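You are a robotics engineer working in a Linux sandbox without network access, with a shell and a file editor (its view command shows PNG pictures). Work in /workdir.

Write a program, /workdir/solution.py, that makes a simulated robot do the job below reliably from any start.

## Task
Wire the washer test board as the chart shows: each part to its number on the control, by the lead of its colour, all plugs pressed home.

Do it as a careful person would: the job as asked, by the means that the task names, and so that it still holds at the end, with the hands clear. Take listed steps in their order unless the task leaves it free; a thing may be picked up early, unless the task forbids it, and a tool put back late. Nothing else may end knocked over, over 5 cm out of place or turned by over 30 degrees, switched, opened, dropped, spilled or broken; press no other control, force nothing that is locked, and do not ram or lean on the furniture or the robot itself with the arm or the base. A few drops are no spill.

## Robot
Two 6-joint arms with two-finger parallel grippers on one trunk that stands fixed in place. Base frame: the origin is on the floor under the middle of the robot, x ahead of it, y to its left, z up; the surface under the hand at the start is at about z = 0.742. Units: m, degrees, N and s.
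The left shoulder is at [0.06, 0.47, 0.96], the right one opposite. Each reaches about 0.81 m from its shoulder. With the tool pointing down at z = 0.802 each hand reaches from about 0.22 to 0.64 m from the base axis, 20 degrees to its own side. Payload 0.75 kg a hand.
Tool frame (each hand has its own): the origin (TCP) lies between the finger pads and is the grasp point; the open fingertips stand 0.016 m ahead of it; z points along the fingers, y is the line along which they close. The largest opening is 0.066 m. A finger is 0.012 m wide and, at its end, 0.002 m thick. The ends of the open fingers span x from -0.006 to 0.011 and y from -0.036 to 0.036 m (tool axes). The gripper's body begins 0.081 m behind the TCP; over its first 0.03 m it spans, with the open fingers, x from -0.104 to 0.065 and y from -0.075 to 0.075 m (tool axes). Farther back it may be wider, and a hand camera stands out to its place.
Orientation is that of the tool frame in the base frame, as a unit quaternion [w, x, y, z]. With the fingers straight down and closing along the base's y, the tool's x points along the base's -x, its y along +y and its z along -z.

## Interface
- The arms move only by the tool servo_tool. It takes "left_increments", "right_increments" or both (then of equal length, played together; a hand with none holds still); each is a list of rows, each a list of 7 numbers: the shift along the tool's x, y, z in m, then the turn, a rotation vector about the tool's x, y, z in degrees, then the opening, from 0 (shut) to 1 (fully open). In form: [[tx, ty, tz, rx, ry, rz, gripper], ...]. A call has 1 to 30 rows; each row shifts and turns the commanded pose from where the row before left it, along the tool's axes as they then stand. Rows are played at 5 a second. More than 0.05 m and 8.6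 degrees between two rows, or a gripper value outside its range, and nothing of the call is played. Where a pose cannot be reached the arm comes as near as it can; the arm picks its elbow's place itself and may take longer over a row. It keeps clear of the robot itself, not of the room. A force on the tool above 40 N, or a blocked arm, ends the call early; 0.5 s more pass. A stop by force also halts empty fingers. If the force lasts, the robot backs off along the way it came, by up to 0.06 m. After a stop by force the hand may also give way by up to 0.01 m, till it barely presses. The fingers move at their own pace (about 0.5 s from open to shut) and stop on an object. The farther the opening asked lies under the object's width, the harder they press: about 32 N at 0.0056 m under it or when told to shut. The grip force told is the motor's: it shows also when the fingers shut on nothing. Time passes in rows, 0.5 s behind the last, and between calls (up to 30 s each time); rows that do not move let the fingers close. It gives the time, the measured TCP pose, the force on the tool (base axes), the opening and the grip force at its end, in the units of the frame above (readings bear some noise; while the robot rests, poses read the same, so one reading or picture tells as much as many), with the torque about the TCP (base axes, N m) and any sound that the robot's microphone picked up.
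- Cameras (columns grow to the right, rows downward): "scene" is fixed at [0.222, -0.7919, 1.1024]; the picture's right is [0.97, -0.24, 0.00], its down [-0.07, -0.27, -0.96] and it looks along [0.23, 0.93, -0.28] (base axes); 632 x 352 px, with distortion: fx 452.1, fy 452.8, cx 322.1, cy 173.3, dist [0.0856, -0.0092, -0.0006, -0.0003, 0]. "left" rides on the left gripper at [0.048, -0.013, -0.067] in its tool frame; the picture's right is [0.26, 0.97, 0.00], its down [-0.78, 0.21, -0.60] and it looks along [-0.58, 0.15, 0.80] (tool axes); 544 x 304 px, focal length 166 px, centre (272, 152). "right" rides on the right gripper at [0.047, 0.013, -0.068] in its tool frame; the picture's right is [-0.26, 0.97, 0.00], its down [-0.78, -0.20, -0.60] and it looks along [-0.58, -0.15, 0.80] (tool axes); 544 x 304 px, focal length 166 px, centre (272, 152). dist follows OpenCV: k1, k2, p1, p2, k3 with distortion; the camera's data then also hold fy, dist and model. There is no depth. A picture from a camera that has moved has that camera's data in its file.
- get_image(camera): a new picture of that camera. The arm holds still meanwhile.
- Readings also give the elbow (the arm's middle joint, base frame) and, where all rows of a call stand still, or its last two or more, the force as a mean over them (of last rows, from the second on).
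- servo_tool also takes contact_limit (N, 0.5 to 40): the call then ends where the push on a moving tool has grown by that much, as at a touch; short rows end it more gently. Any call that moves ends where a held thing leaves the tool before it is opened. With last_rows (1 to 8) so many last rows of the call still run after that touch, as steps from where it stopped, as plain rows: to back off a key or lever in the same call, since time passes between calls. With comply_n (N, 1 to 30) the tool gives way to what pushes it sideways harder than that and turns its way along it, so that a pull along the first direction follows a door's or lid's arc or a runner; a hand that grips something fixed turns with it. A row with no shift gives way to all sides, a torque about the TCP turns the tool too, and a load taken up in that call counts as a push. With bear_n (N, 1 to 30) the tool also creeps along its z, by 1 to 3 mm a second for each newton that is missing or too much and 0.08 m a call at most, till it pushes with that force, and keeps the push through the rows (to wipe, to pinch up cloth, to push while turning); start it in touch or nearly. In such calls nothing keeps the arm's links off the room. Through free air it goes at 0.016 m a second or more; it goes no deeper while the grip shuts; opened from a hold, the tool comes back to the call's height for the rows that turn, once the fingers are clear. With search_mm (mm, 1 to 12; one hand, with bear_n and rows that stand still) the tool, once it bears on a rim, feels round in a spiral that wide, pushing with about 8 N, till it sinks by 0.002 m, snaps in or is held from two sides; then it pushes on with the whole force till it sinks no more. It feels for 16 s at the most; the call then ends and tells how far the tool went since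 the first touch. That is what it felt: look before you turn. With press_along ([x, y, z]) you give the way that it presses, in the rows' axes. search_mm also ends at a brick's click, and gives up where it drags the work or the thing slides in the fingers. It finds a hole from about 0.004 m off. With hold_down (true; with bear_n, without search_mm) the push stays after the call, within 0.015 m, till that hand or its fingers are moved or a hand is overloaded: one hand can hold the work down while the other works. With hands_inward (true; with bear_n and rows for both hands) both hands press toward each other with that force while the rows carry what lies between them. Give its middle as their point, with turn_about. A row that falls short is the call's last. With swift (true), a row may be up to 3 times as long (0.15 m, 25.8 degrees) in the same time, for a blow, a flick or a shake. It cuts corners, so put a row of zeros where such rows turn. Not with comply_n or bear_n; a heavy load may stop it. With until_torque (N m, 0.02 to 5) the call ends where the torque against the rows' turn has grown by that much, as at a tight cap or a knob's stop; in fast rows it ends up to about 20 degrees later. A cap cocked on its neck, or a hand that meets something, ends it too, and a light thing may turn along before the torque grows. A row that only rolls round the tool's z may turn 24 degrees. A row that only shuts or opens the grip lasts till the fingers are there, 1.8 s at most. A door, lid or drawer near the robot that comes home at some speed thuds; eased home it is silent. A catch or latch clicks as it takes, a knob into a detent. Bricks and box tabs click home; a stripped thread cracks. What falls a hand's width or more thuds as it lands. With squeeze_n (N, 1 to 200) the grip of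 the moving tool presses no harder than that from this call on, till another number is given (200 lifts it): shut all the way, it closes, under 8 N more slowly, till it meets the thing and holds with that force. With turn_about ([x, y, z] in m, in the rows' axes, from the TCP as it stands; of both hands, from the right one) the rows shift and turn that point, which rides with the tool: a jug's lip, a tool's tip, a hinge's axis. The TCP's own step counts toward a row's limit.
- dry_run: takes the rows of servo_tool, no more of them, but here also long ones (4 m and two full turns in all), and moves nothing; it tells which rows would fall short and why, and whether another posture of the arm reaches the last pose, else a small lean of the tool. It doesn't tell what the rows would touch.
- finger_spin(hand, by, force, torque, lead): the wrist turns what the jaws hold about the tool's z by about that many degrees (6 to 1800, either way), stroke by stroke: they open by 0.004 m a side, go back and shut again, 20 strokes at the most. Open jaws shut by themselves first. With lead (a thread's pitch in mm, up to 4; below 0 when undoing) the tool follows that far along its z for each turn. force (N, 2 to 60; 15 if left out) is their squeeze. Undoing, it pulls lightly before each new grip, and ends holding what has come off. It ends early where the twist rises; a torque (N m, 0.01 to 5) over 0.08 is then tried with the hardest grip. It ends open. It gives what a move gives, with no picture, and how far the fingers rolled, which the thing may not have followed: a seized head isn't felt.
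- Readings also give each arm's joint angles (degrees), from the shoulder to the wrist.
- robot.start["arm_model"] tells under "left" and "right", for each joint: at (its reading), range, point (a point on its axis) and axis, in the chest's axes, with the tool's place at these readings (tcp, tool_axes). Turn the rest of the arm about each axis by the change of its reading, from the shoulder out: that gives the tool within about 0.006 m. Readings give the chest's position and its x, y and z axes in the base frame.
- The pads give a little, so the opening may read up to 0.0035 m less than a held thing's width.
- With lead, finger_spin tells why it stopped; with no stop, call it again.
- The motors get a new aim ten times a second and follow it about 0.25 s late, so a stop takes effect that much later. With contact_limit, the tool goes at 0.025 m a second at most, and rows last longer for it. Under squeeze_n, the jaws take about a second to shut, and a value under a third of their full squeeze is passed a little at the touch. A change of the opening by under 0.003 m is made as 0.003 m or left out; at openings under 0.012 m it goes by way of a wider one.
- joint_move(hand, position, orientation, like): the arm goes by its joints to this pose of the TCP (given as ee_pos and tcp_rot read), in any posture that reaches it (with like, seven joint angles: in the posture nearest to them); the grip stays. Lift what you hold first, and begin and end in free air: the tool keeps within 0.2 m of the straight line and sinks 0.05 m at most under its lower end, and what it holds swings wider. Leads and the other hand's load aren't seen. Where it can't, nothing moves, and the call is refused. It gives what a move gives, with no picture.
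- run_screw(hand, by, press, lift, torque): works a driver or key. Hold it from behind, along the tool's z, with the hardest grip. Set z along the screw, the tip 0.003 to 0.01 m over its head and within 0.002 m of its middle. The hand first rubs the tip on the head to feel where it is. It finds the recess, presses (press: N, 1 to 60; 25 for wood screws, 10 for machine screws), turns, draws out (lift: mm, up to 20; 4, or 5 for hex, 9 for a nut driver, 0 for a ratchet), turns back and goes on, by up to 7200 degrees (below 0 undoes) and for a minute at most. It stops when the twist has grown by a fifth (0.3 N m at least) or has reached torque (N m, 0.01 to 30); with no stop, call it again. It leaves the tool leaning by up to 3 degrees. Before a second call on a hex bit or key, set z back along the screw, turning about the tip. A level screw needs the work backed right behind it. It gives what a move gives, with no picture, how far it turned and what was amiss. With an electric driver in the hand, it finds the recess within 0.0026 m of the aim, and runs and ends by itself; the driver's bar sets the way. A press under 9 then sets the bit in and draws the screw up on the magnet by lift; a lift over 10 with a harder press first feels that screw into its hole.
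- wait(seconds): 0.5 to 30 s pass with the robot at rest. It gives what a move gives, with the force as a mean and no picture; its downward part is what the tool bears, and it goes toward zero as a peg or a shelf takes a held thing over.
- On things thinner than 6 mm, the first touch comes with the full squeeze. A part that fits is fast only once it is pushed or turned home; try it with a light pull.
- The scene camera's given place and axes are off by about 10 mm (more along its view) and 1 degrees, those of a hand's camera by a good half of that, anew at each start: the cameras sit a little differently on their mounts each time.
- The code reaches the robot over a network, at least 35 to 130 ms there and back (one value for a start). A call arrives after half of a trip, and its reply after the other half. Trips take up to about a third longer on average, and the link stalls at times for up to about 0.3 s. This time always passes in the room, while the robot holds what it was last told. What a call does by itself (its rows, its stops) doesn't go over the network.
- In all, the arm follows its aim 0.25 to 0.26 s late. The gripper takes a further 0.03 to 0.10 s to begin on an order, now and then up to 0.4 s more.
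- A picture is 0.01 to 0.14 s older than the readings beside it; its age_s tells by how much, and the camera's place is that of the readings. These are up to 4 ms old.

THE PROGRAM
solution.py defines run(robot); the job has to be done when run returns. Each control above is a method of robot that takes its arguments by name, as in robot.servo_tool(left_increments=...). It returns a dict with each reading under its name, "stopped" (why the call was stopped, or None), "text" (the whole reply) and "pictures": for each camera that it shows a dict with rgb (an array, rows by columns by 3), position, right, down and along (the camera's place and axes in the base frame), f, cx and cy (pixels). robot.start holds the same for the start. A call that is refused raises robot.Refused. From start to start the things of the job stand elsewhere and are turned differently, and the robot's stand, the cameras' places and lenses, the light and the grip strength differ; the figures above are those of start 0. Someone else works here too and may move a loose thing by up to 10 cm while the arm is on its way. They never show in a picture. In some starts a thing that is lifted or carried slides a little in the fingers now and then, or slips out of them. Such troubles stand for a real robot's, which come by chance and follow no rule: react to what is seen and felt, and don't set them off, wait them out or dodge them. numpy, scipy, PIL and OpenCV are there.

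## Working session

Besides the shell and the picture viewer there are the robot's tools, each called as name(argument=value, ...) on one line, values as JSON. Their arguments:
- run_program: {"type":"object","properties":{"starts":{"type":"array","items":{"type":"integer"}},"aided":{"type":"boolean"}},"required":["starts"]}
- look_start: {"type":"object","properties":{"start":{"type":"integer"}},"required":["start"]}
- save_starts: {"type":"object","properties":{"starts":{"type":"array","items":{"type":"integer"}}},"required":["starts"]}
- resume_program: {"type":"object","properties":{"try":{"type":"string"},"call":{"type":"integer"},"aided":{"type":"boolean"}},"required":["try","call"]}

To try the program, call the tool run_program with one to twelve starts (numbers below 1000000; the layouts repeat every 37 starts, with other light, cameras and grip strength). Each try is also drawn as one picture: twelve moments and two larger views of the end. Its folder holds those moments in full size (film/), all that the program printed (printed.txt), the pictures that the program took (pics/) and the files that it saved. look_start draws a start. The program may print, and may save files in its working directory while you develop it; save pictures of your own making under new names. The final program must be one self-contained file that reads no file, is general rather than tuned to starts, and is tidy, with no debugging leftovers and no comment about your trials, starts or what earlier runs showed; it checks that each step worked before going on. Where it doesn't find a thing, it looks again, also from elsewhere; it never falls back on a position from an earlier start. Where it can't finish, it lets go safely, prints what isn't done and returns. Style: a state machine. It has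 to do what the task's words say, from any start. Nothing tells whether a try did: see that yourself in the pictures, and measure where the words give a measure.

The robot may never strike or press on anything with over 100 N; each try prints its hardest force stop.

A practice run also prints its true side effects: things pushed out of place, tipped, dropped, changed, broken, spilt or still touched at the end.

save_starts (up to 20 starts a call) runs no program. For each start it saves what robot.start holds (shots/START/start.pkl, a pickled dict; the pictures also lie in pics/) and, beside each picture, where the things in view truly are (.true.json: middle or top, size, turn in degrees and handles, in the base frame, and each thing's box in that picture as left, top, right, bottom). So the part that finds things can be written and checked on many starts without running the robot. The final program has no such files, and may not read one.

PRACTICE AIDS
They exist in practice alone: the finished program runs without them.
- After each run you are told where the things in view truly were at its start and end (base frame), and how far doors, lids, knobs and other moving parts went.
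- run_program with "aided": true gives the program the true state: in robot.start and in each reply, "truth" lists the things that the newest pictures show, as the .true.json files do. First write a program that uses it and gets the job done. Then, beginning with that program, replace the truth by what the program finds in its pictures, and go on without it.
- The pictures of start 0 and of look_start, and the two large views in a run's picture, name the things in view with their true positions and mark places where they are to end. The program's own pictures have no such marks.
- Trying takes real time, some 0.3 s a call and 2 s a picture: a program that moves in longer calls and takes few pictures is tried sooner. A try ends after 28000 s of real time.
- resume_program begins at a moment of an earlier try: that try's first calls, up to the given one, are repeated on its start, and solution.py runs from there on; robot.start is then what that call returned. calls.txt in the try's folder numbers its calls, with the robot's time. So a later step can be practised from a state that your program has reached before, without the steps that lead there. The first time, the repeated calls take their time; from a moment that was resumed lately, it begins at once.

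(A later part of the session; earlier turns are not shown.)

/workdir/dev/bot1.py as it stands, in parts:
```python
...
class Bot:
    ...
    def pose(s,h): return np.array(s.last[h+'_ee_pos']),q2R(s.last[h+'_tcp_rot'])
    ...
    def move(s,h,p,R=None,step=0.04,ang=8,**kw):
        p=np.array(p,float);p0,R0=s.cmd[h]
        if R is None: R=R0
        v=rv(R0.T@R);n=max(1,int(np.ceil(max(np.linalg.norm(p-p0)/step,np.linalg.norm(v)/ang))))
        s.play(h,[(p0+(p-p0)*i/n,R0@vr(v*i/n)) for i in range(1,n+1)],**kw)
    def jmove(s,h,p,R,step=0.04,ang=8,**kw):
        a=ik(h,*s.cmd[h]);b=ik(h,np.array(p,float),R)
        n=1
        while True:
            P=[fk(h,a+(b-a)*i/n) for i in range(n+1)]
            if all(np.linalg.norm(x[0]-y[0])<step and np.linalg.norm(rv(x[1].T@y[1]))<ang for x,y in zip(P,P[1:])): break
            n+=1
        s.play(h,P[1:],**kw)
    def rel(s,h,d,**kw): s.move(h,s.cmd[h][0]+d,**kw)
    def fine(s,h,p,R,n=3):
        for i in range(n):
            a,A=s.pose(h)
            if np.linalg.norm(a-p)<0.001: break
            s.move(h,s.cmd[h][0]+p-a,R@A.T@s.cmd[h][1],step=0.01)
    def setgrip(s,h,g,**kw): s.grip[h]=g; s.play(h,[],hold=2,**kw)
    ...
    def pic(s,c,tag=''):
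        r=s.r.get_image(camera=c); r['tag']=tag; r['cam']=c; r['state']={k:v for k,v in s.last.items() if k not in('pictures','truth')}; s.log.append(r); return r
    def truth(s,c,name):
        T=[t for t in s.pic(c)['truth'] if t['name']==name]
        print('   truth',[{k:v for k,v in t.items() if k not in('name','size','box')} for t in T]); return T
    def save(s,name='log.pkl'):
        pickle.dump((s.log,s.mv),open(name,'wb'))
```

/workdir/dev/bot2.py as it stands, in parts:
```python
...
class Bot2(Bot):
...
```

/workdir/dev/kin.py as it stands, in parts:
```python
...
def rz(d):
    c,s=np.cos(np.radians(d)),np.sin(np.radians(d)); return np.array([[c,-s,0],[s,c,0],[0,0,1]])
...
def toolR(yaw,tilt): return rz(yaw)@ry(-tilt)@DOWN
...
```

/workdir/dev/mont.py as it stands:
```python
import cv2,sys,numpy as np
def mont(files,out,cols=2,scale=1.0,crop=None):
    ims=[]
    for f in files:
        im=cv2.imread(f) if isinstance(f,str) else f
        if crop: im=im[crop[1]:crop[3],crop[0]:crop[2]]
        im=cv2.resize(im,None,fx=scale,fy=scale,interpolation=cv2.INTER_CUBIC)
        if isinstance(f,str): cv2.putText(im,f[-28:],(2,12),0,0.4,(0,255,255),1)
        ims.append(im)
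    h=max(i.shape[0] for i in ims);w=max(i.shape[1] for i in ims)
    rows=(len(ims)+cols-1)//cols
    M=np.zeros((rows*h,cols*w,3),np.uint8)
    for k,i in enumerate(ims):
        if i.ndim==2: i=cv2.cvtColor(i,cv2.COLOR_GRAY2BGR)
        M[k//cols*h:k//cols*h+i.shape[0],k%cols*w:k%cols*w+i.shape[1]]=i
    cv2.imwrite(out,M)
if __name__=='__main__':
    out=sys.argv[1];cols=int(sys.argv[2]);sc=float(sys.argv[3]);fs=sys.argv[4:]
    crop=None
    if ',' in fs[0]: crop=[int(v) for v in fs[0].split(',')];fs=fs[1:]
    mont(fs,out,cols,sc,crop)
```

View /workdir/view/a.png

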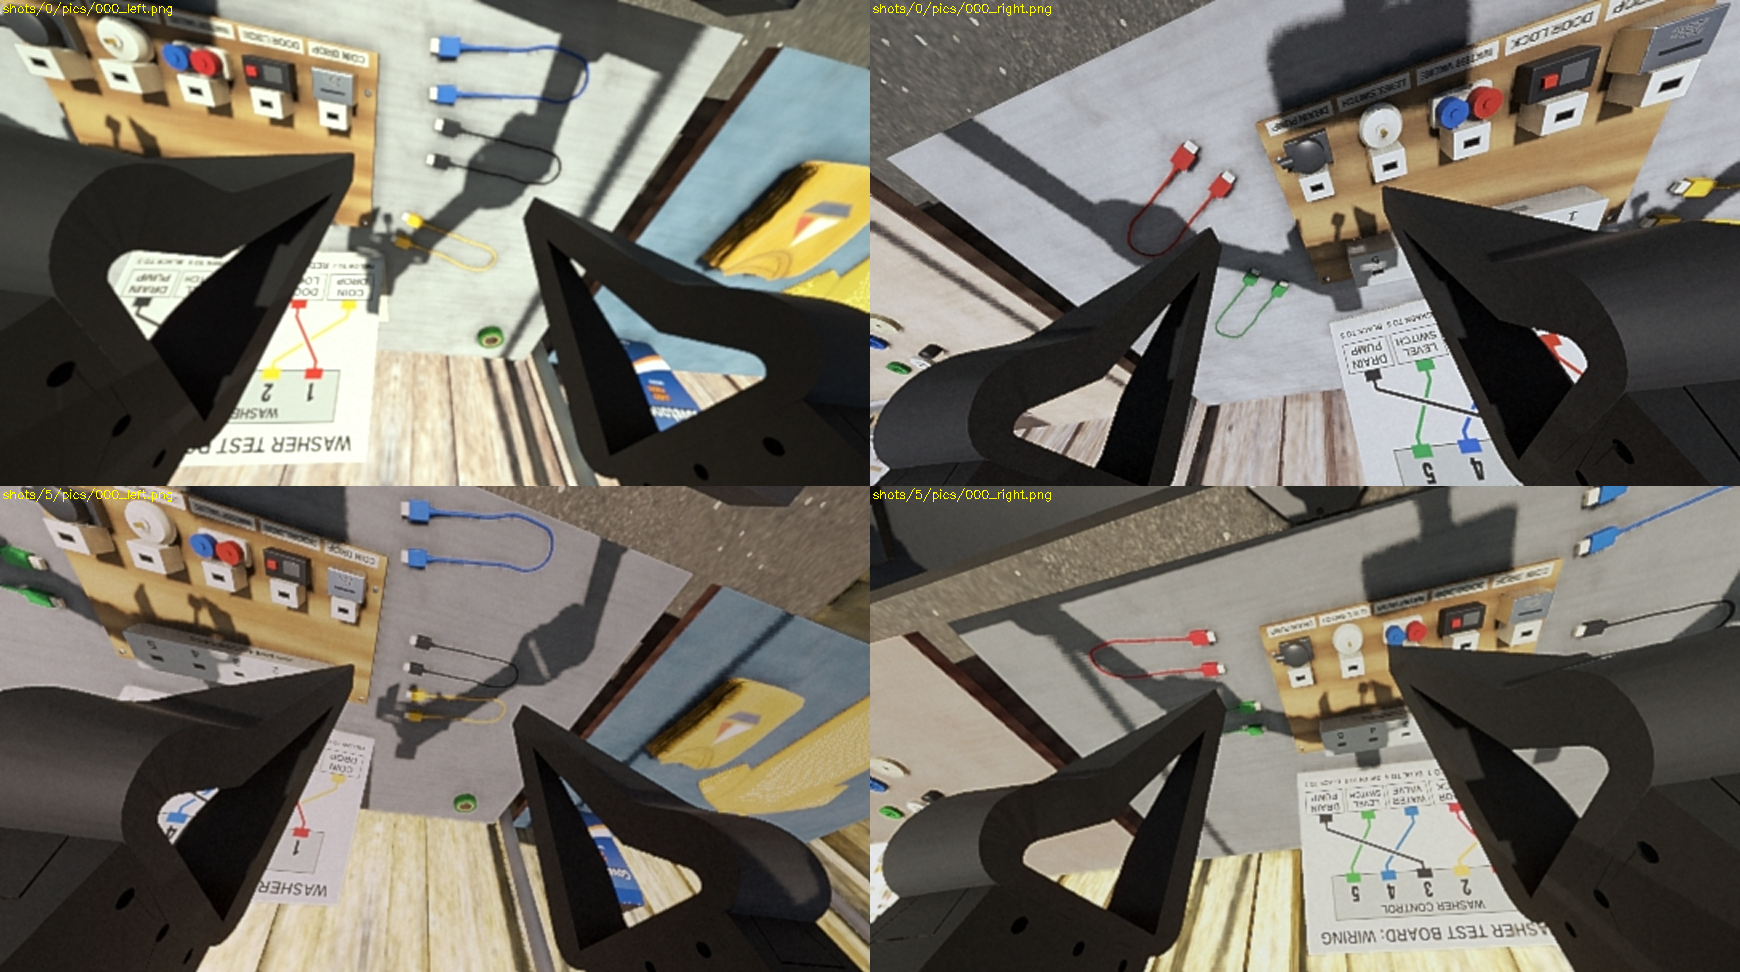

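```bash
cd /workdir && ls runs/010_start0/pics/*.png runs/008_start0/pics/*.png runs/011_start0/pics/*.png | tr '\n' ' '; python3 dev/mont.py view/a.png 3 1.2 $(ls runs/010_start0/pics/*.png | tail -12); cat runs/010_start0/printed.txt | cut -c1-220 | tail -50
```

```text
runs/008_start0/pics/033_right.png runs/008_start0/pics/038_right.png runs/008_start0/pics/043_right.png runs/008_start0/pics/046_right.png runs/008_start0/pics/047_scene.png runs/008_start0/pics/049_right.png runs/008_start0/pics/050_scene.png runs/008_start0/pics/052_right.png runs/008_start0/pics/054_right.png runs/008_start0/pics/055_scene.png runs/010_start0/pics/000_left.png runs/010_start0/pics/000_right.png runs/010_start0/pics/000_scene.png runs/010_start0/pics/012_right.png runs/010_start0/pics/013_scene.png runs/010_start0/pics/015_right.png runs/010_start0/pics/020_right.png runs/010_start0/pics/027_right.png runs/010_start0/pics/029_right.png runs/010_start0/pics/031_right.png runs/010_start0/pics/037_right.png runs/010_start0/pics/040_right.png runs/010_start0/pics/042_right.png runs/010_start0/pics/051_right.png runs/010_start0/pics/053_right.png runs/010_start0/pics/056_right.png runs/010_start0/pics/065_right.png runs/010_start0/pics/067_right.png runs/010_start0/pics/069_right.png runs/010_start0/pics/079_right.png runs/010_start0/pics/081_right.png runs/010_start0/pics/083_right.png runs/010_start0/pics/093_right.png runs/010_start0/pics/095_right.png runs/010_start0/pics/097_right.png runs/010_start0/pics/107_right.png runs/010_start0/pics/109_right.png runs/010_start0/pics/111_right.png runs/011_start0/pics/000_left.png runs/011_start0/pics/000_right.png runs/011_start0/pics/000_scene.png runs/011_start0/pics/003_left.png runs/011_start0/pics/005_left.png runs/011_start0/pics/008_left.png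 runs/011_start0/pics/010_left.png runs/011_start0/pics/013_right.png runs/011_start0/pics/016_right.png runs/011_start0/pics/018_right.png runs/011_start0/pics/020_right.png runs/011_start0/pics/027_right.png runs/011_start0/pics/030_scene.png runs/011_start0/pics/032_scene.png runs/011_start0/pics/034_scene.png runs/011_start0/pics/037_scene.png runs/011_start0/pics/039_scene.png runs/011_start0/pics/041_scene.png runs/011_start0/pics/043_scene.png runs/011_start0/pics/045_left.png runs/011_start0/pics/047_left.png runs/011_start0/pics/050_left.png runs/011_start0/pics/052_left.png runs/011_start0/pics/053_scene.png runs/011_start0/pics/055_left.png    >> ['stops so far: 1, the hardest at 60 N']
   >> ['stops so far: 1, the hardest at 60 N']
   >> ['stops so far: 1, the hardest at 60 N']
   >> ['stops so far: 1, the hardest at 60 N']
  tip [-1.8  2.4  2.3] 96.0 10 tcp [-6.2 -2.1 33.7] F [4.0, 6.9, -3.0]
   >> ['stops so far: 1, the hardest at 60 N']
  tip [-0.8  3.4  2.3] 96.0 9 tcp [-5.1 -1.9 34.2] F [-0.8, 0.0, 1.4]
   >> ['stops so far: 1, the hardest at 60 N']
  tip [-0.8  3.4  0.3] 96.0 9 tcp [-5.1 -2.1 32.5] F [-1.0, -2.1, 5.3]
   >> ['stops so far: 1, the hardest at 60 N']
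   >> ['stops so far: 1, the hardest at 60 N']
(0, -2)
   >> ['stops so far: 1, the hardest at 60 N']
   >> ['stops so far: 1, the hardest at 60 N']
   >> ['stops so far: 1, the hardest at 60 N']
   >> ['stops so far: 1, the hardest at 60 N']
   >> ['stops so far: 1, the hardest at 60 N']
  tip [-1.8 -2.6  3.3] 96.0 10 tcp [-5.8 -7.4 35.6] F [1.0, 1.4, 1.0]
   >> ['stops so far: 1, the hardest at 60 N']
  tip [ 0.2 -0.6 -1.7] 96.0 6 tcp [-4.2 -5.3 29.6] F [-4.5, -5.7, 8.5]
   >> ['stops so far: 1, the hardest at 60 N']
  tip [ 0.2 -0.6 -2.7] 96.0 6 tcp [-4.2 -5.2 29.3] F [-4.4, -4.2, 11.4]
   >> ['stops so far: 1, the hardest at 60 N']
   >> ['stops so far: 1, the hardest at 60 N']
(4, 0)
   >> ['stops so far: 1, the hardest at 60 N']
   >> ['stops so far: 1, the hardest at 60 N']
   >> ['stops so far: 1, the hardest at 60 N']
   >> ['stops so far: 1, the hardest at 60 N']
   >> ['stops so far: 1, the hardest at 60 N']
  tip [4.2 1.4 5.3] 96.0 2 tcp [-1.  -3.8 37.3] F [-5.3, -7.8, 1.9]
   >> ['stops so far: 1, the hardest at 60 N']
  tip [7.2 4.4 0.3] 96.0 2 tcp [ 1.5 -0.8 32. ] F [-6.7, -6.8, 8.2]
   >> ['stops so far: 1, the hardest at 60 N']
  tip [7.2 5.4 0.3] 96.0 2 tcp [ 2.1 -0.  32.2] F [-4.8, -4.2, 10.1]
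   >> ['stops so far: 1, the hardest at 60 N']
   >> ['stops so far: 1, the hardest at 60 N']
(-4, 0)
   >> ['stops so far: 1, the hardest at 60 N']
   >> ['stops so far: 1, the hardest at 60 N']
   >> ['stops so far: 1, the hardest at 60 N']
   >> ['stops so far: 1, the hardest at 60 N']
   >> ['stops so far: 1, the hardest at 60 N']
  tip [-5.8 -0.6  3.3] 96.0 2 tcp [-10.8  -6.3  35.5] F [-0.8, -2.4, -0.5]
   >> ['stops so far: 1, the hardest at 60 N']
  tip [-3.8  1.4  0.3] 96.0 2 tcp [-9.4 -3.9 32.5] F [-3.2, -4.6, 2.1]
   >> ['stops so far: 1, the hardest at 60 N']
  tip [-3.8  2.4  0.3] 96.0 2 tcp [-9.  -2.5 32.3] F [-3.5, -6.7, 5.6]
   >> ['stops so far: 1, the hardest at 60 N']
   >> ['stops so far: 1, the hardest at 60 N']
```

View /workdir/view/a.png

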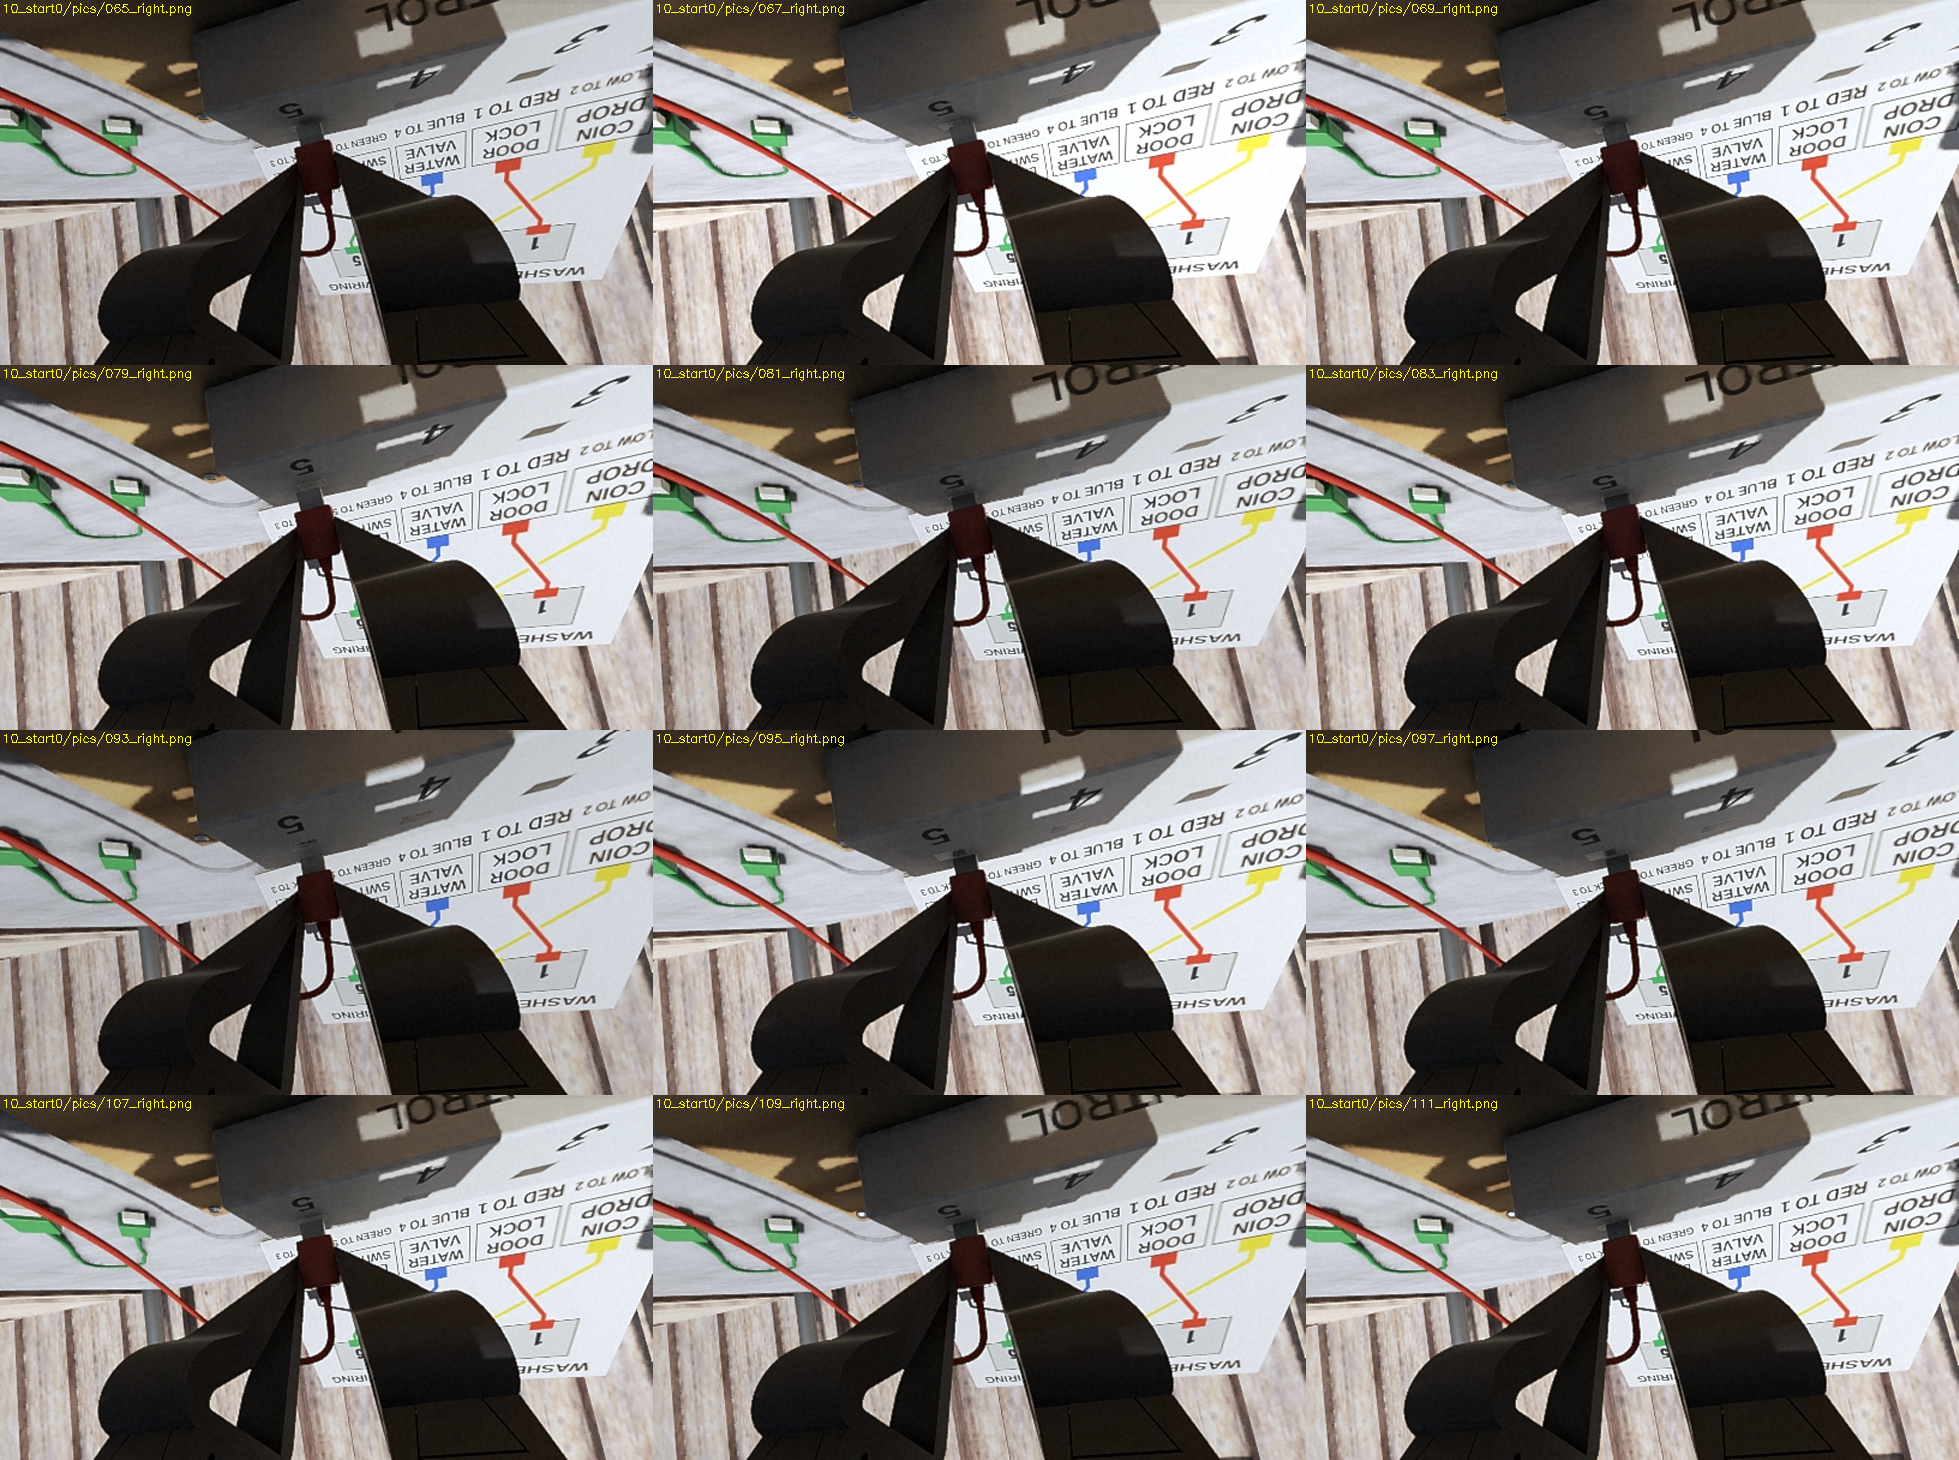

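```bash
cd /workdir && tail -50 solution.py; cat dev/lay.py; ls runs/011_start0; cat runs/011_start0/calls.txt | head -8
```

```text
        super().play(h,path,hold,**kw)
        c=c0;moved=np.zeros(6)
        for P in path:
            c1=ik(h,*P);n=np.clip(sl+c1-c,-DB,DB);moved+=c1-c-(n-sl);sl=n;c=c1
        dq=s.q(h)-q0
        if len(path)<=2: sl=np.where(abs(dq)>.12,np.sign(dq)*DB,np.clip(sl-0*moved,-DB,DB))
        s.slack[h]=sl
    def fine(s,h,p,R,n=4,tol=.001):
        for i in range(n):
            a,A=s.pose(h)
            if np.linalg.norm(a-p)<tol: break
            d=ik(h,p,R)-s.q(h)
            want=np.where(abs(d)>.07,np.sign(d)*DB*.9,s.slack[h]*.5)
            s.move(h,*fk(h,ik(h,*s.cmd[h])+d+want-s.slack[h]))
KP=np.array([43,265,227,78,37,10.4])
def jac(h,q):
    p,R=fk(h,q);J=np.zeros((6,6))
    for i in range(6):
        a,A=fk(h,q+np.eye(6)[i]*.01);J[:,i]=np.r_[a-p,Rot.from_matrix(A@R.T).as_rotvec()]/np.radians(.01)
    return J
def dq_force(h,q,F): return np.degrees(jac(h,q)[:3].T@F/KP)
def qmove(b,h,q,n=1,**kw):
    a=ik(h,*b.cmd[h]); b.play(h,[fk(h,a+(q-a)*i/n) for i in range(1,n+1)],**kw)
def run(robot):
    b=Bot2(robot);b.quiet=True
    h='right';name='red plug'
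    for hh,p,y in (('left',[.45,.5,.83],-20),('right',[.5,-.33,.83],20)):
        b.jmove(hh,p,toolR(y,-15))
        for g in (1,.6,.3,0):
            b.setgrip(hh,g);b.pic(hh,'gap')
    c=np.array([.398,-.184,.748]);R=toolR(32-90,-40);ax=rz(32)@[0,1,0]
    g=c+[0,0,0.0125]-ax*0.010
    b.grip[h]=0.55;b.grip['left']=1
    b.jmove(h,g+[0,0,.05],R)
    b.move(h,g+[0,0,.006],R,step=.01)
    b.fine(h,g,R)
    b.setgrip(h,0);b.truth(h,name)
    b.rel(h,[0,0,.12],step=.02);b.pic('scene')
    b.jmove(h,[.42,-.16,1.0],toolR(0,50));b.truth('scene',name)
    b.jmove(h,[.42,-.16,1.06],toolR(0,50));b.truth('scene',name)
    robot.wait(seconds=5);b.truth('scene',name)
    b.jmove(h,[.42,-.16,.90],toolR(0,50));b.truth('scene',name)
    b.jmove(h,[.42,-.16,.84],toolR(0,50));b.truth('scene',name)
    b.jmove(h,[.42,-.0,.96],toolR(0,50));b.truth('scene',name)
    b.jmove('left',[.42,.12,.98],toolR(-90,50));b.pic('left')
    b.jmove('left',[.42,.045,.985],toolR(-90,50));b.pic('left')
    b.jmove(h,[.42,-.0,.96],toolR(90,40));b.truth('left',name)
    b.jmove(h,[.42,-.0,.96],toolR(90,10));b.truth('left',name);b.pic('scene')
    b.jmove('left',[.42,.12,.98],toolR(-90,70));b.pic('left')
    b.save()
import json,pickle,numpy as np
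for s in range(40):
    T={}
    for c in ['scene','left','right']:
        for t in json.load(open(f'shots/{s}/pics/000_{c}.true.json'))['things']:
            T[(t['name'],tuple(t['centre']))]=t
    d=pickle.load(open(f'shots/{s}/start.pkl','rb'))
    out=f'{s:2d} '
    for col in ['yellow','black','blue','red','green']:
        P=[t for k,t in T.items() if k[0]==col+' plug']
        if P:
            c=np.mean([p['centre'] for p in P],0)
            out+=f"{col[:3]}{len(P)} {c[0]:.2f},{c[1]:5.2f} {P[0]['yaw']:5.0f}|"
    out+=f" z{c[2]:.3f} "+str(set(k[0] for k in T if 'plug' not in k[0] and 'lead' not in k[0]) or '')+' L'+str(np.round(d['left_ee_pos'],2))+' R'+str(np.round(d['right_ee_pos'],2))
    print(out)
calls.txt
film
film.png
log.pkl
pics
printed.txt
solution.py
1 2.4 s servo_tool
2 3.3 s servo_tool
3 3.4 s get_image
4 4.6 s servo_tool
5 4.6 s get_image
6 5.8 s servo_tool
7 5.9 s get_image
8 7.0 s servo_tool
```

```bash
cd /workdir && cat > dev/exp.py <<'EOF'
import sys,pickle,os
body=sys.stdin.read()
src=''.join(open('/workdir/dev/'+f).read() for f in ('kin.py','bot1.py','bot2.py'))
st=None
if len(sys.argv)>1: st=open(sys.argv[1]+'/state.pkl','rb').read()
src+=f'''
STATE={st!r}
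def run(robot):
    b=Bot2(robot)
    if STATE: b.cmd,b.slack,b.grip=pickle.loads(STATE)
    try: main(b,robot)
    finally:
        b.save(); pickle.dump((b.cmd,b.slack,b.grip),open('state.pkl','wb'))
'''+body
open('/workdir/solution.py','w').write(src)
EOF
python3 dev/exp.py <<'EOF'
def main(b,robot):
    h='right';name='red plug'
    c=np.array([.398,-.184,.742]);R=toolR(32-90,0);ax=rz(32)@[0,1,0]
    g=c+[0,0,0.0185]-ax*0.045
    b.grip[h]=0.4
    b.jmove(h,g+[0,0,.05],R);b.pic(h)
    b.move(h,g+[0,0,.008],R,step=.01);b.pic(h)
    b.move(h,g+[0,0,-.012],R,step=.002,contact_limit=5)
    z=b.pose(h)[0][2]
    b.fine(h,np.r_[g[:2],z+.001],R)
    b.pic(h)
    b.setgrip(h,0);b.truth(h,name)
    b.rel(h,[0,0,.15],step=.02);b.pic('scene')
    b.jmove(h,[.40,-.06,1.0],toolR(90,90));b.truth('scene',name)
    b.truth(h,name)
    b.grip['left']=.6
    b.jmove('left',[.40,.03,1.0],toolR(-90,35));b.truth('left',name)
    b.jmove('left',[.40,-.02,.98],toolR(-90,35));b.truth('left',name);b.pic('scene')
EOF
```

```text
(no output)
```

run_program(starts=[0], aided=true)

```text
start 0: the program ran to its end; ended at 24 s after 22 calls; force stops 0; side effects: red lead is still touched; picture: runs/012_start0/film.png
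truly, at the start (base frame, m): yellow lead middle [0.561, 0.438, 0.744]; yellow plug middle [0.516, 0.343, 0.748], turned 168.0 degrees; yellow plug middle [0.563, 0.333, 0.748], turned 168.0 degrees; red lead middle [0.433, -0.283, 0.744]; red plug middle [0.358, -0.209, 0.748], turned 32.0 degrees; red plug middle [0.398, -0.184, 0.748], turned 32.0 degrees; blue lead middle [0.28, 0.435, 0.744]; blue plug middle [0.279, 0.329, 0.748], turned -167.0 degrees; blue plug middle [0.326, 0.34, 0.748], turned -167.0 degrees; green lead middle [0.638, -0.256, 0.744]; green plug middle [0.548, -0.2, 0.748], turned 45.0 degrees; green plug middle [0.582, -0.166, 0.748], turned 45.0 degrees; black lead middle [0.385, 0.461, 0.744]; black plug middle [0.363, 0.357, 0.748], turned -179.0 degrees; black plug middle [0.411, 0.358, 0.748], turned -179.0 degrees
truly, at the end (base frame, m): yellow lead middle [0.561, 0.438, 0.744]; yellow plug middle [0.516, 0.343, 0.748], turned 168.0 degrees; red lead middle [0.437, -0.063, 0.911]; red plug middle [0.399, -0.119, 0.762], turned 178.0 degrees; red plug middle [0.393, -0.048, 0.949], turned -172.0 degrees; blue lead middle [0.28, 0.435, 0.744]; blue plug middle [0.279, 0.329, 0.748], turned -167.0 degrees; blue plug middle [0.326, 0.34, 0.748], turned -167.0 degrees; green lead middle [0.638, -0.256, 0.744]; green plug middle [0.548, -0.2, 0.748], turned 45.0 degrees; green plug middle [0.582, -0.166, 0.748], turned 45.0 degrees; black lead middle [0.385, 0.461, 0.744]; black plug middle [0.363, 0.357, 0.748], turned -179.0 degrees; black plug middle [0.411, 0.358, 0.748], turned -179.0 degrees; wiring chart middle [0.737, 0.121, 0.874], turned -78.0 degrees
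[34. 34. 98.  1. 47. 92.] 
r t 6.6 at [ 0.422  -0.2201  0.7582] err [0.2 2.1 9.7] [0.6 0.1 0.1] F [-2.3, -2.2, -0.8] gap 0.026 q [34. 36. 98.  1. 45. 92.] stopped in row 11 (right hand): the force on the tool changed by as much as was asked; the commanded pose now lies on the row's line, as far along as the tool got
r t 7.4 at [ 0.4218 -0.2222  0.7614] err [-2.4 -2.7 -7.3] [-0.5  1.   0. ] F [2.1, 0.5, -4.1] gap 0.026 q [34. 36. 98.  0. 46. 92.] 
r t 8.2 at [ 0.4226 -0.2208  0.7602] err [ 0.3 -0.6  2.4] [0.1 0.2 0.2] F [-3.6, -3.1, 1.9] gap 0.026 q [34. 36. 98.  0. 46. 92.] 
r t 8.9 at [ 0.42   -0.2226  0.758 ] err [2.3 1.5 1.7] [ 0.4  0.1 -0. ] F [2.5, 2.0, 0.0] gap 0.026 q [34. 36. 99.  0. 46. 92.] 
r t 9.7 at [ 0.4206 -0.2227  0.7585] err [-3.7 -1.8 -3.2] [-0.2  0.9 -0.3] F [-1.9, -1.3, -1.3] gap 0.026 q [35. 36. 99. -0. 46. 93.] 
r t 10.9 at [ 0.4215 -0.2239  0.7587] err [-2.8 -3.  -3. ] [-0.5  0.6 -0.3] F [-1.4, -0.5, 0.1] gap 0.002 q [35. 36. 99. -1. 46. 93.] 
   truth [{'centre': [0.358, -0.209, 0.748], 'yaw': 32.0, 'tilt': 90, 'foot_top_z': [0.742, 0.754]}, {'centre': [0.398, -0.185, 0.748], 'yaw': 31.0, 'tilt': 90, 'foot_top_z': [0.742, 0.754]}]
r t 13.2 at [ 0.4224 -0.224   0.9013] err [ -1.9  -3.1 -10.4] [-0.9  1.1 -0.3] F [0.5, -0.3, -3.2] gap 0.002 q [34. 21. 92. -1. 68. 93.] 
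r t 19.2 at [ 0.3972 -0.0582  1.002 ] err [-2.8  1.8  2. ] [-0.2 -0.3  0.3] F [0.8, 0.5, 1.9] gap 0.002 q [  32.   25.  108.  113.   67. -138.] 
   truth [{'centre': [0.377, -0.122, 0.762], 'yaw': 178.0, 'tilt': 28, 'foot_top_z': [0.739, 0.785]}, {'centre': [0.394, -0.048, 0.949], 'yaw': 172.0, 'tilt': 3, 'foot_top_z': [0.928, 0.97]}]
   truth [{'centre': [0.379, -0.122, 0.762], 'yaw': 178.0, 'tilt': 28, 'foot_top_z': [0.739, 0.785]}, {'centre': [0.394, -0.048, 0.949], 'yaw': 173.0, 'tilt': 3, 'foot_top_z': [0.928, 0.97]}]
l t 22.7 at [0.4012 0.033  0.9978] err [ 1.2  3.  -2.2] [1.1 0.4 0.3] F [-4.2, 5.9, -1.4] gap 0.04 q [ 44.  24.  75.  28.  60. -56.] 
   truth [{'centre': [0.399, -0.119, 0.762], 'yaw': 178.0, 'tilt': 28, 'foot_top_z': [0.739, 0.785]}, {'centre': [0.393, -0.048, 0.949], 'yaw': -173.0, 'tilt': 2, 'foot_top_z': [0.928, 0.97]}]
l t 23.8 at [ 0.4006 -0.0185  0.9771] err [ 0.6  1.5 -2.9] [ 0.9  0.1 -0.4] F [-4.9, 6.7, -2.1] gap 0.04 q [ 48.  32.  65.  26.  59. -52.] 
   truth [{'centre': [0.399, -0.119, 0.762], 'yaw': 178.0, 'tilt': 28, 'foot_top_z': [0.739, 0.785]}, {'centre': [0.393, -0.048, 0.949], 'yaw': -172.0, 'tilt': 2, 'foot_top_z': [0.928, 0.97]}]
```

```bash
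cd /workdir && python3 dev/mont.py view/a.png 3 1.05 $(ls runs/012_start0/pics/*.png | tail -n +4); ls runs/012_start0/pics/*.png; cut -c1-200 runs/012_start0/printed.txt | head -4
```

```text
runs/012_start0/pics/000_left.png
runs/012_start0/pics/000_right.png
runs/012_start0/pics/000_scene.png
runs/012_start0/pics/002_right.png
runs/012_start0/pics/004_right.png
runs/012_start0/pics/011_right.png
runs/012_start0/pics/013_right.png
runs/012_start0/pics/016_scene.png
runs/012_start0/pics/019_scene.png
runs/012_start0/pics/020_right.png
runs/012_start0/pics/022_left.png
runs/012_start0/pics/024_left.png
runs/012_start0/pics/025_scene.png
r t 2.2 at [ 0.4258 -0.2183  0.8134] err [4.  3.9 2.9] [ 0.8 -0.6  0.5] F [0.1, 1.1, 0.9] gap 0.026 q [34. 30. 97.  1. 53. 92.] 
r t 3.8 at [ 0.4244 -0.2187  0.7727] err [2.6 3.5 4.2] [ 0.8 -0.4  0.2] F [0.3, -0.1, 1.3] gap 0.026 q [34. 34. 98.  1. 47. 92.] 
r t 6.6 at [ 0.422  -0.2201  0.7582] err [0.2 2.1 9.7] [0.6 0.1 0.1] F [-2.3, -2.2, -0.8] gap 0.026 q [34. 36. 98.  1. 45. 92.] stopped in row 11 (right hand): the force on the tool changed by as much
r t 7.4 at [ 0.4218 -0.2222  0.7614] err [-2.4 -2.7 -7.3] [-0.5  1.   0. ] F [2.1, 0.5, -4.1] gap 0.026 q [34. 36. 98.  0. 46. 92.] 
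```

View /workdir/view/a.png

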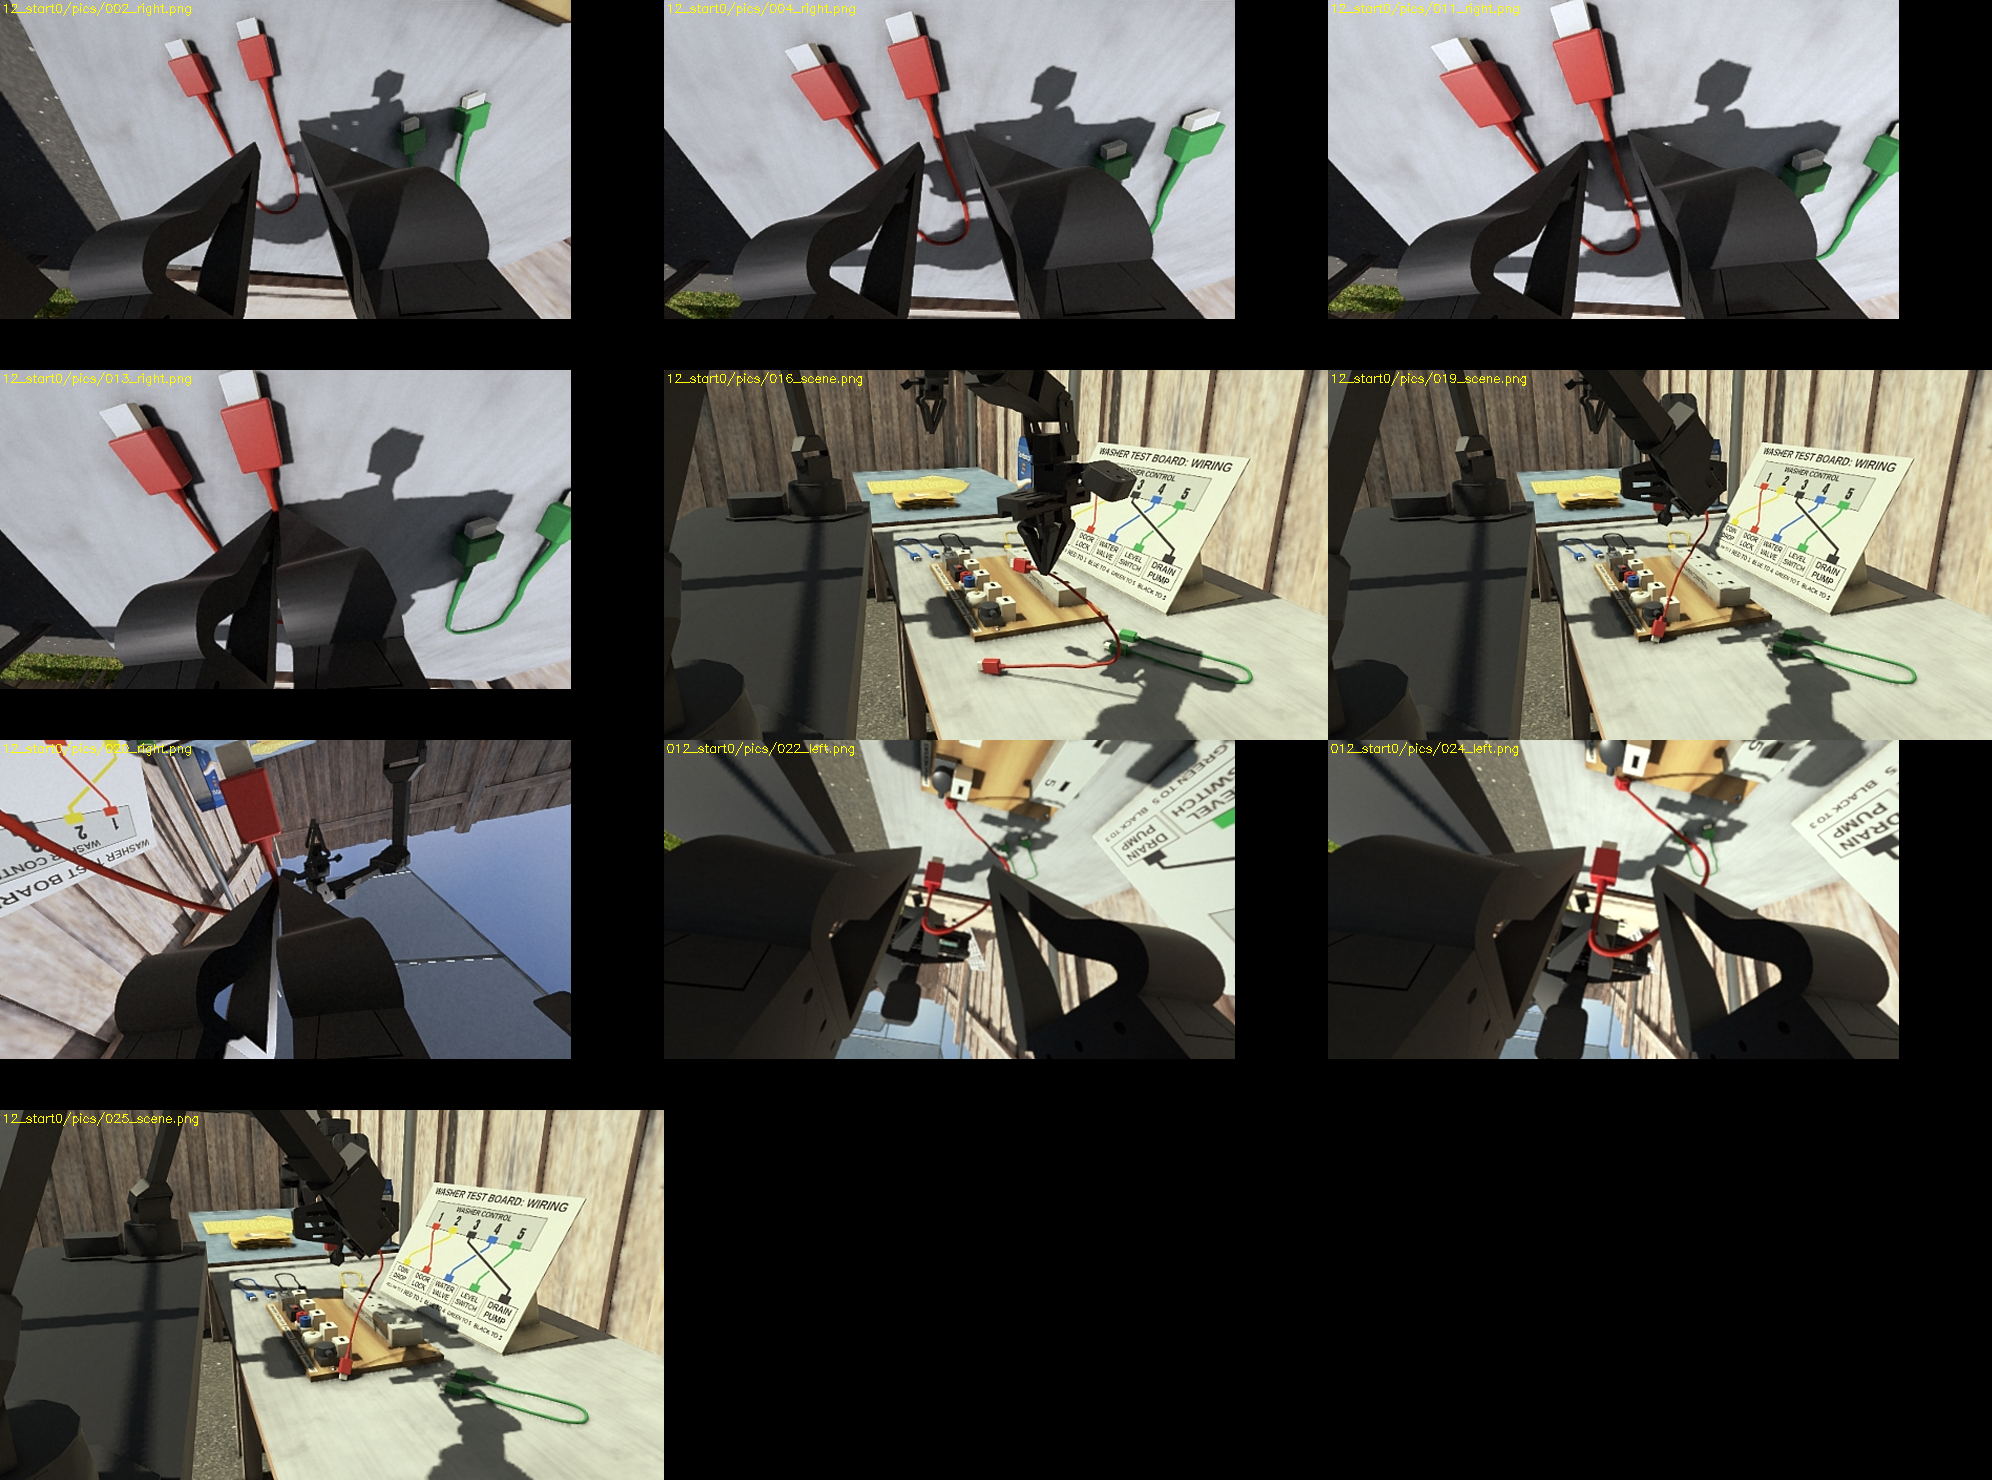

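```bash
cd /workdir && cat > /tmp/t.py <<'EOF'
import pickle,numpy as np,cv2
L,M=pickle.load(open('runs/012_start0/log.pkl','rb'))
A=[];B=[]
for r in L:
    if r['cam']=='left':
        p=r['pictures']['left'];im=p['rgb'].astype(float)
        m=((im[...,0]>2*im[...,1])&(im[...,0]>50)).astype(np.uint8)
        m=cv2.morphologyEx(m,cv2.MORPH_OPEN,np.ones((11,11)));m[:80]=0
        v,u=np.nonzero(m);u=u.mean();v=v.mean()
        d=np.array(p['along'])+np.array(p['right'])*(u-p['cx'])/p['f']+np.array(p['down'])*(v-p['cy'])/p['f'];d/=np.linalg.norm(d)
        o=np.array(p['position']);print(u,v,o,d,o+d*((-0.042-o[1])/d[1]))
EOF
python3 /tmp/t.py;  python3 dev/mont.py view/a.png 2 5 200,80,360,200 runs/012_start0/pics/024_left.png runs/011_start0/pics/010_left.png runs/011_start0/pics/008_left.png runs/011_start0/pics/005_left.png
```

```text
256.45303867403317 130.0027624309392 [0.3882 0.1091 1.0254] [ 0.03799874 -0.89309433 -0.44826176] [ 0.39462889 -0.042       0.94955991]
263.43617021276594 120.77925531914893 [0.3888 0.0581 1.0047] [ 0.0596732  -0.86398792 -0.49996399] [ 0.39571362 -0.042       0.94677512]
```

View /workdir/view/a.png

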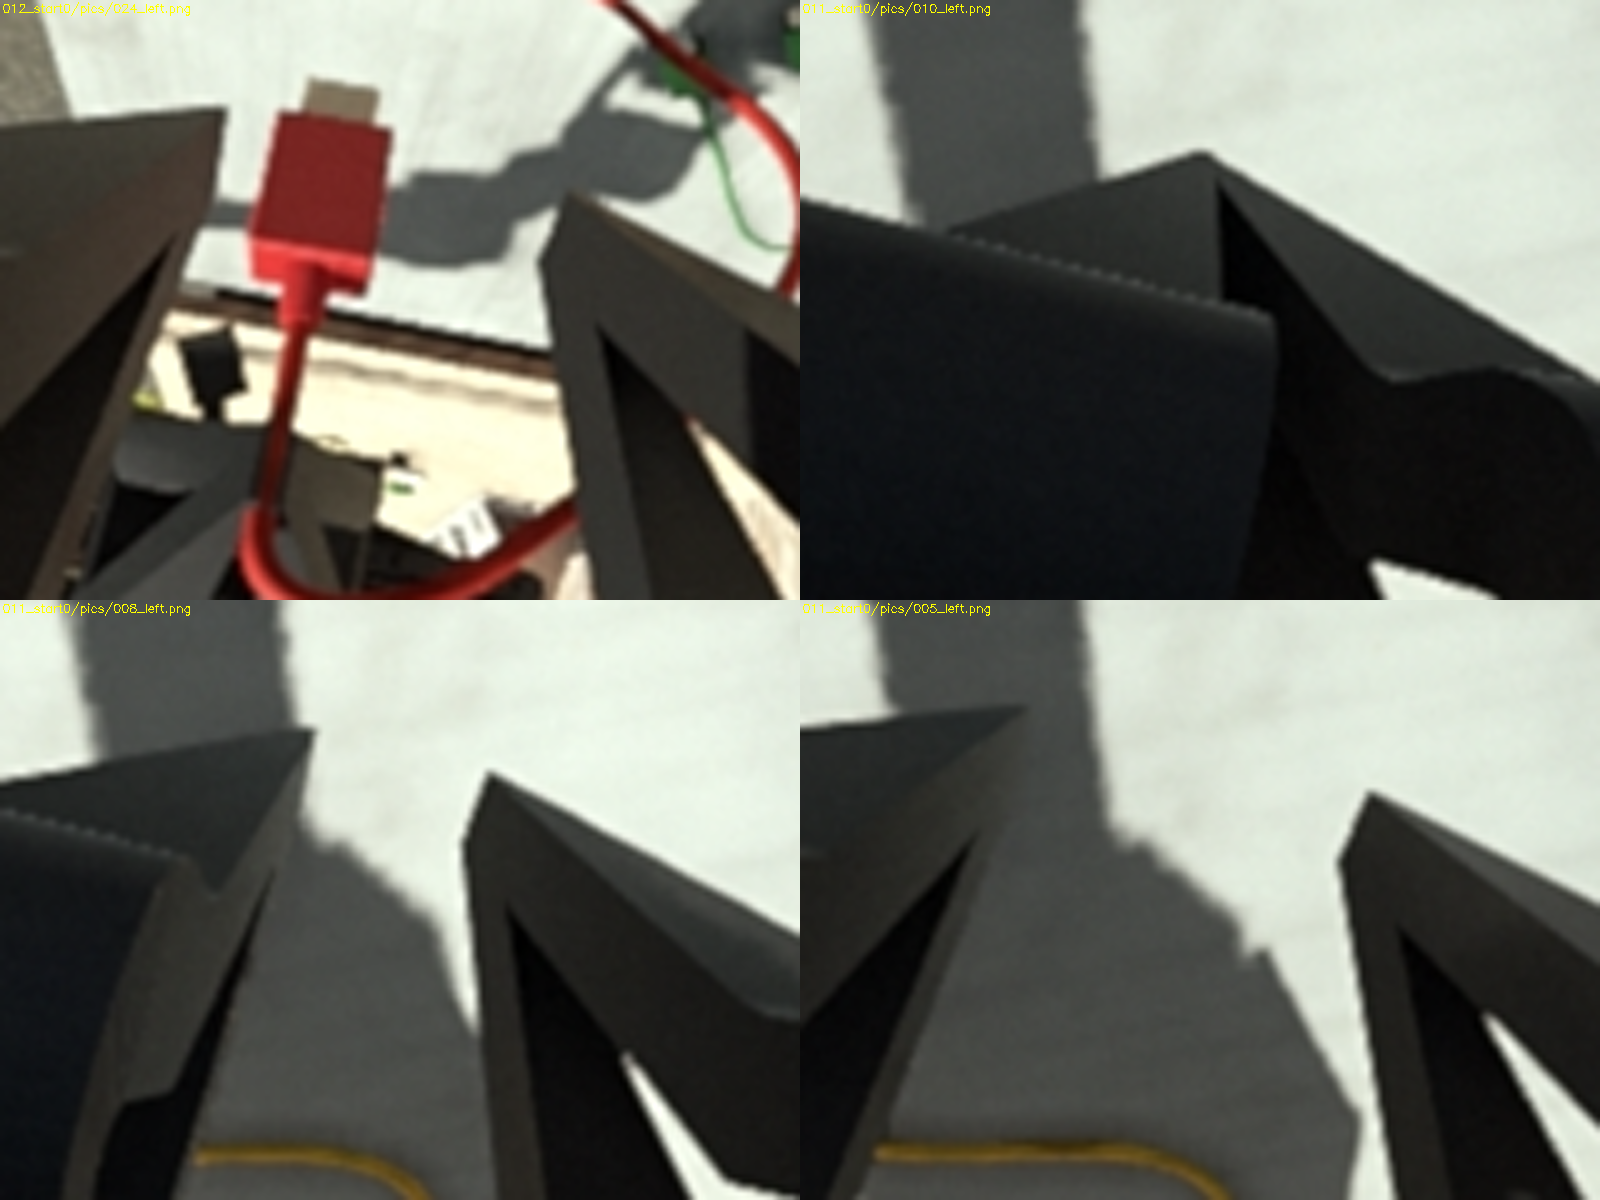

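```bash
cd /workdir && cat >> /tmp/t.py <<'EOF'
print((-2.9*np.array(p['right'])+9.7*np.array(p['down'])-2.3*np.array(p['along'])))
EOF
python3 /tmp/t.py; tail -2 runs/012_start0/calls.txt
python3 dev/exp.py runs/012_start0 <<'EOF'
def main(b,robot):
    h='left';name='red plug'
    R=toolR(-90+6,35)
    g=np.array([.393,-.043,.956])+[.002,-.002,.008]
    b.jmove(h,g+[0,.01,.005],R,step=.01)
    b.fine(h,g,R);b.pic(h)
    b.setgrip(h,0);b.truth(h,name);b.pic('right')
    b.setgrip('right',.4);b.rel('right',[0,-.04,0]);b.pic('right')
    b.jmove('right',[.34,-.10,.97],toolR(45,70));b.pic('right')
    b.jmove('right',[.34,-.3,.97],toolR(45,50));
    b.jmove(h,[.38,.21,1.0],toolR(5,35))
    b.jmove(h,[.38,.217,.83],toolR(5,35));b.truth(h,name);b.pic('scene')
EOF
```

```text
256.45303867403317 130.0027624309392 [0.3882 0.1091 1.0254] [ 0.03799874 -0.89309433 -0.44826176] [ 0.39462889 -0.042       0.94955991]
263.43617021276594 120.77925531914893 [0.3888 0.0581 1.0047] [ 0.0596732  -0.86398792 -0.49996399] [ 0.39571362 -0.042       0.94677512]
[-1.15372 -1.47642 10.21228]
21 23.8 s get_image
22 23.9 s get_image
```

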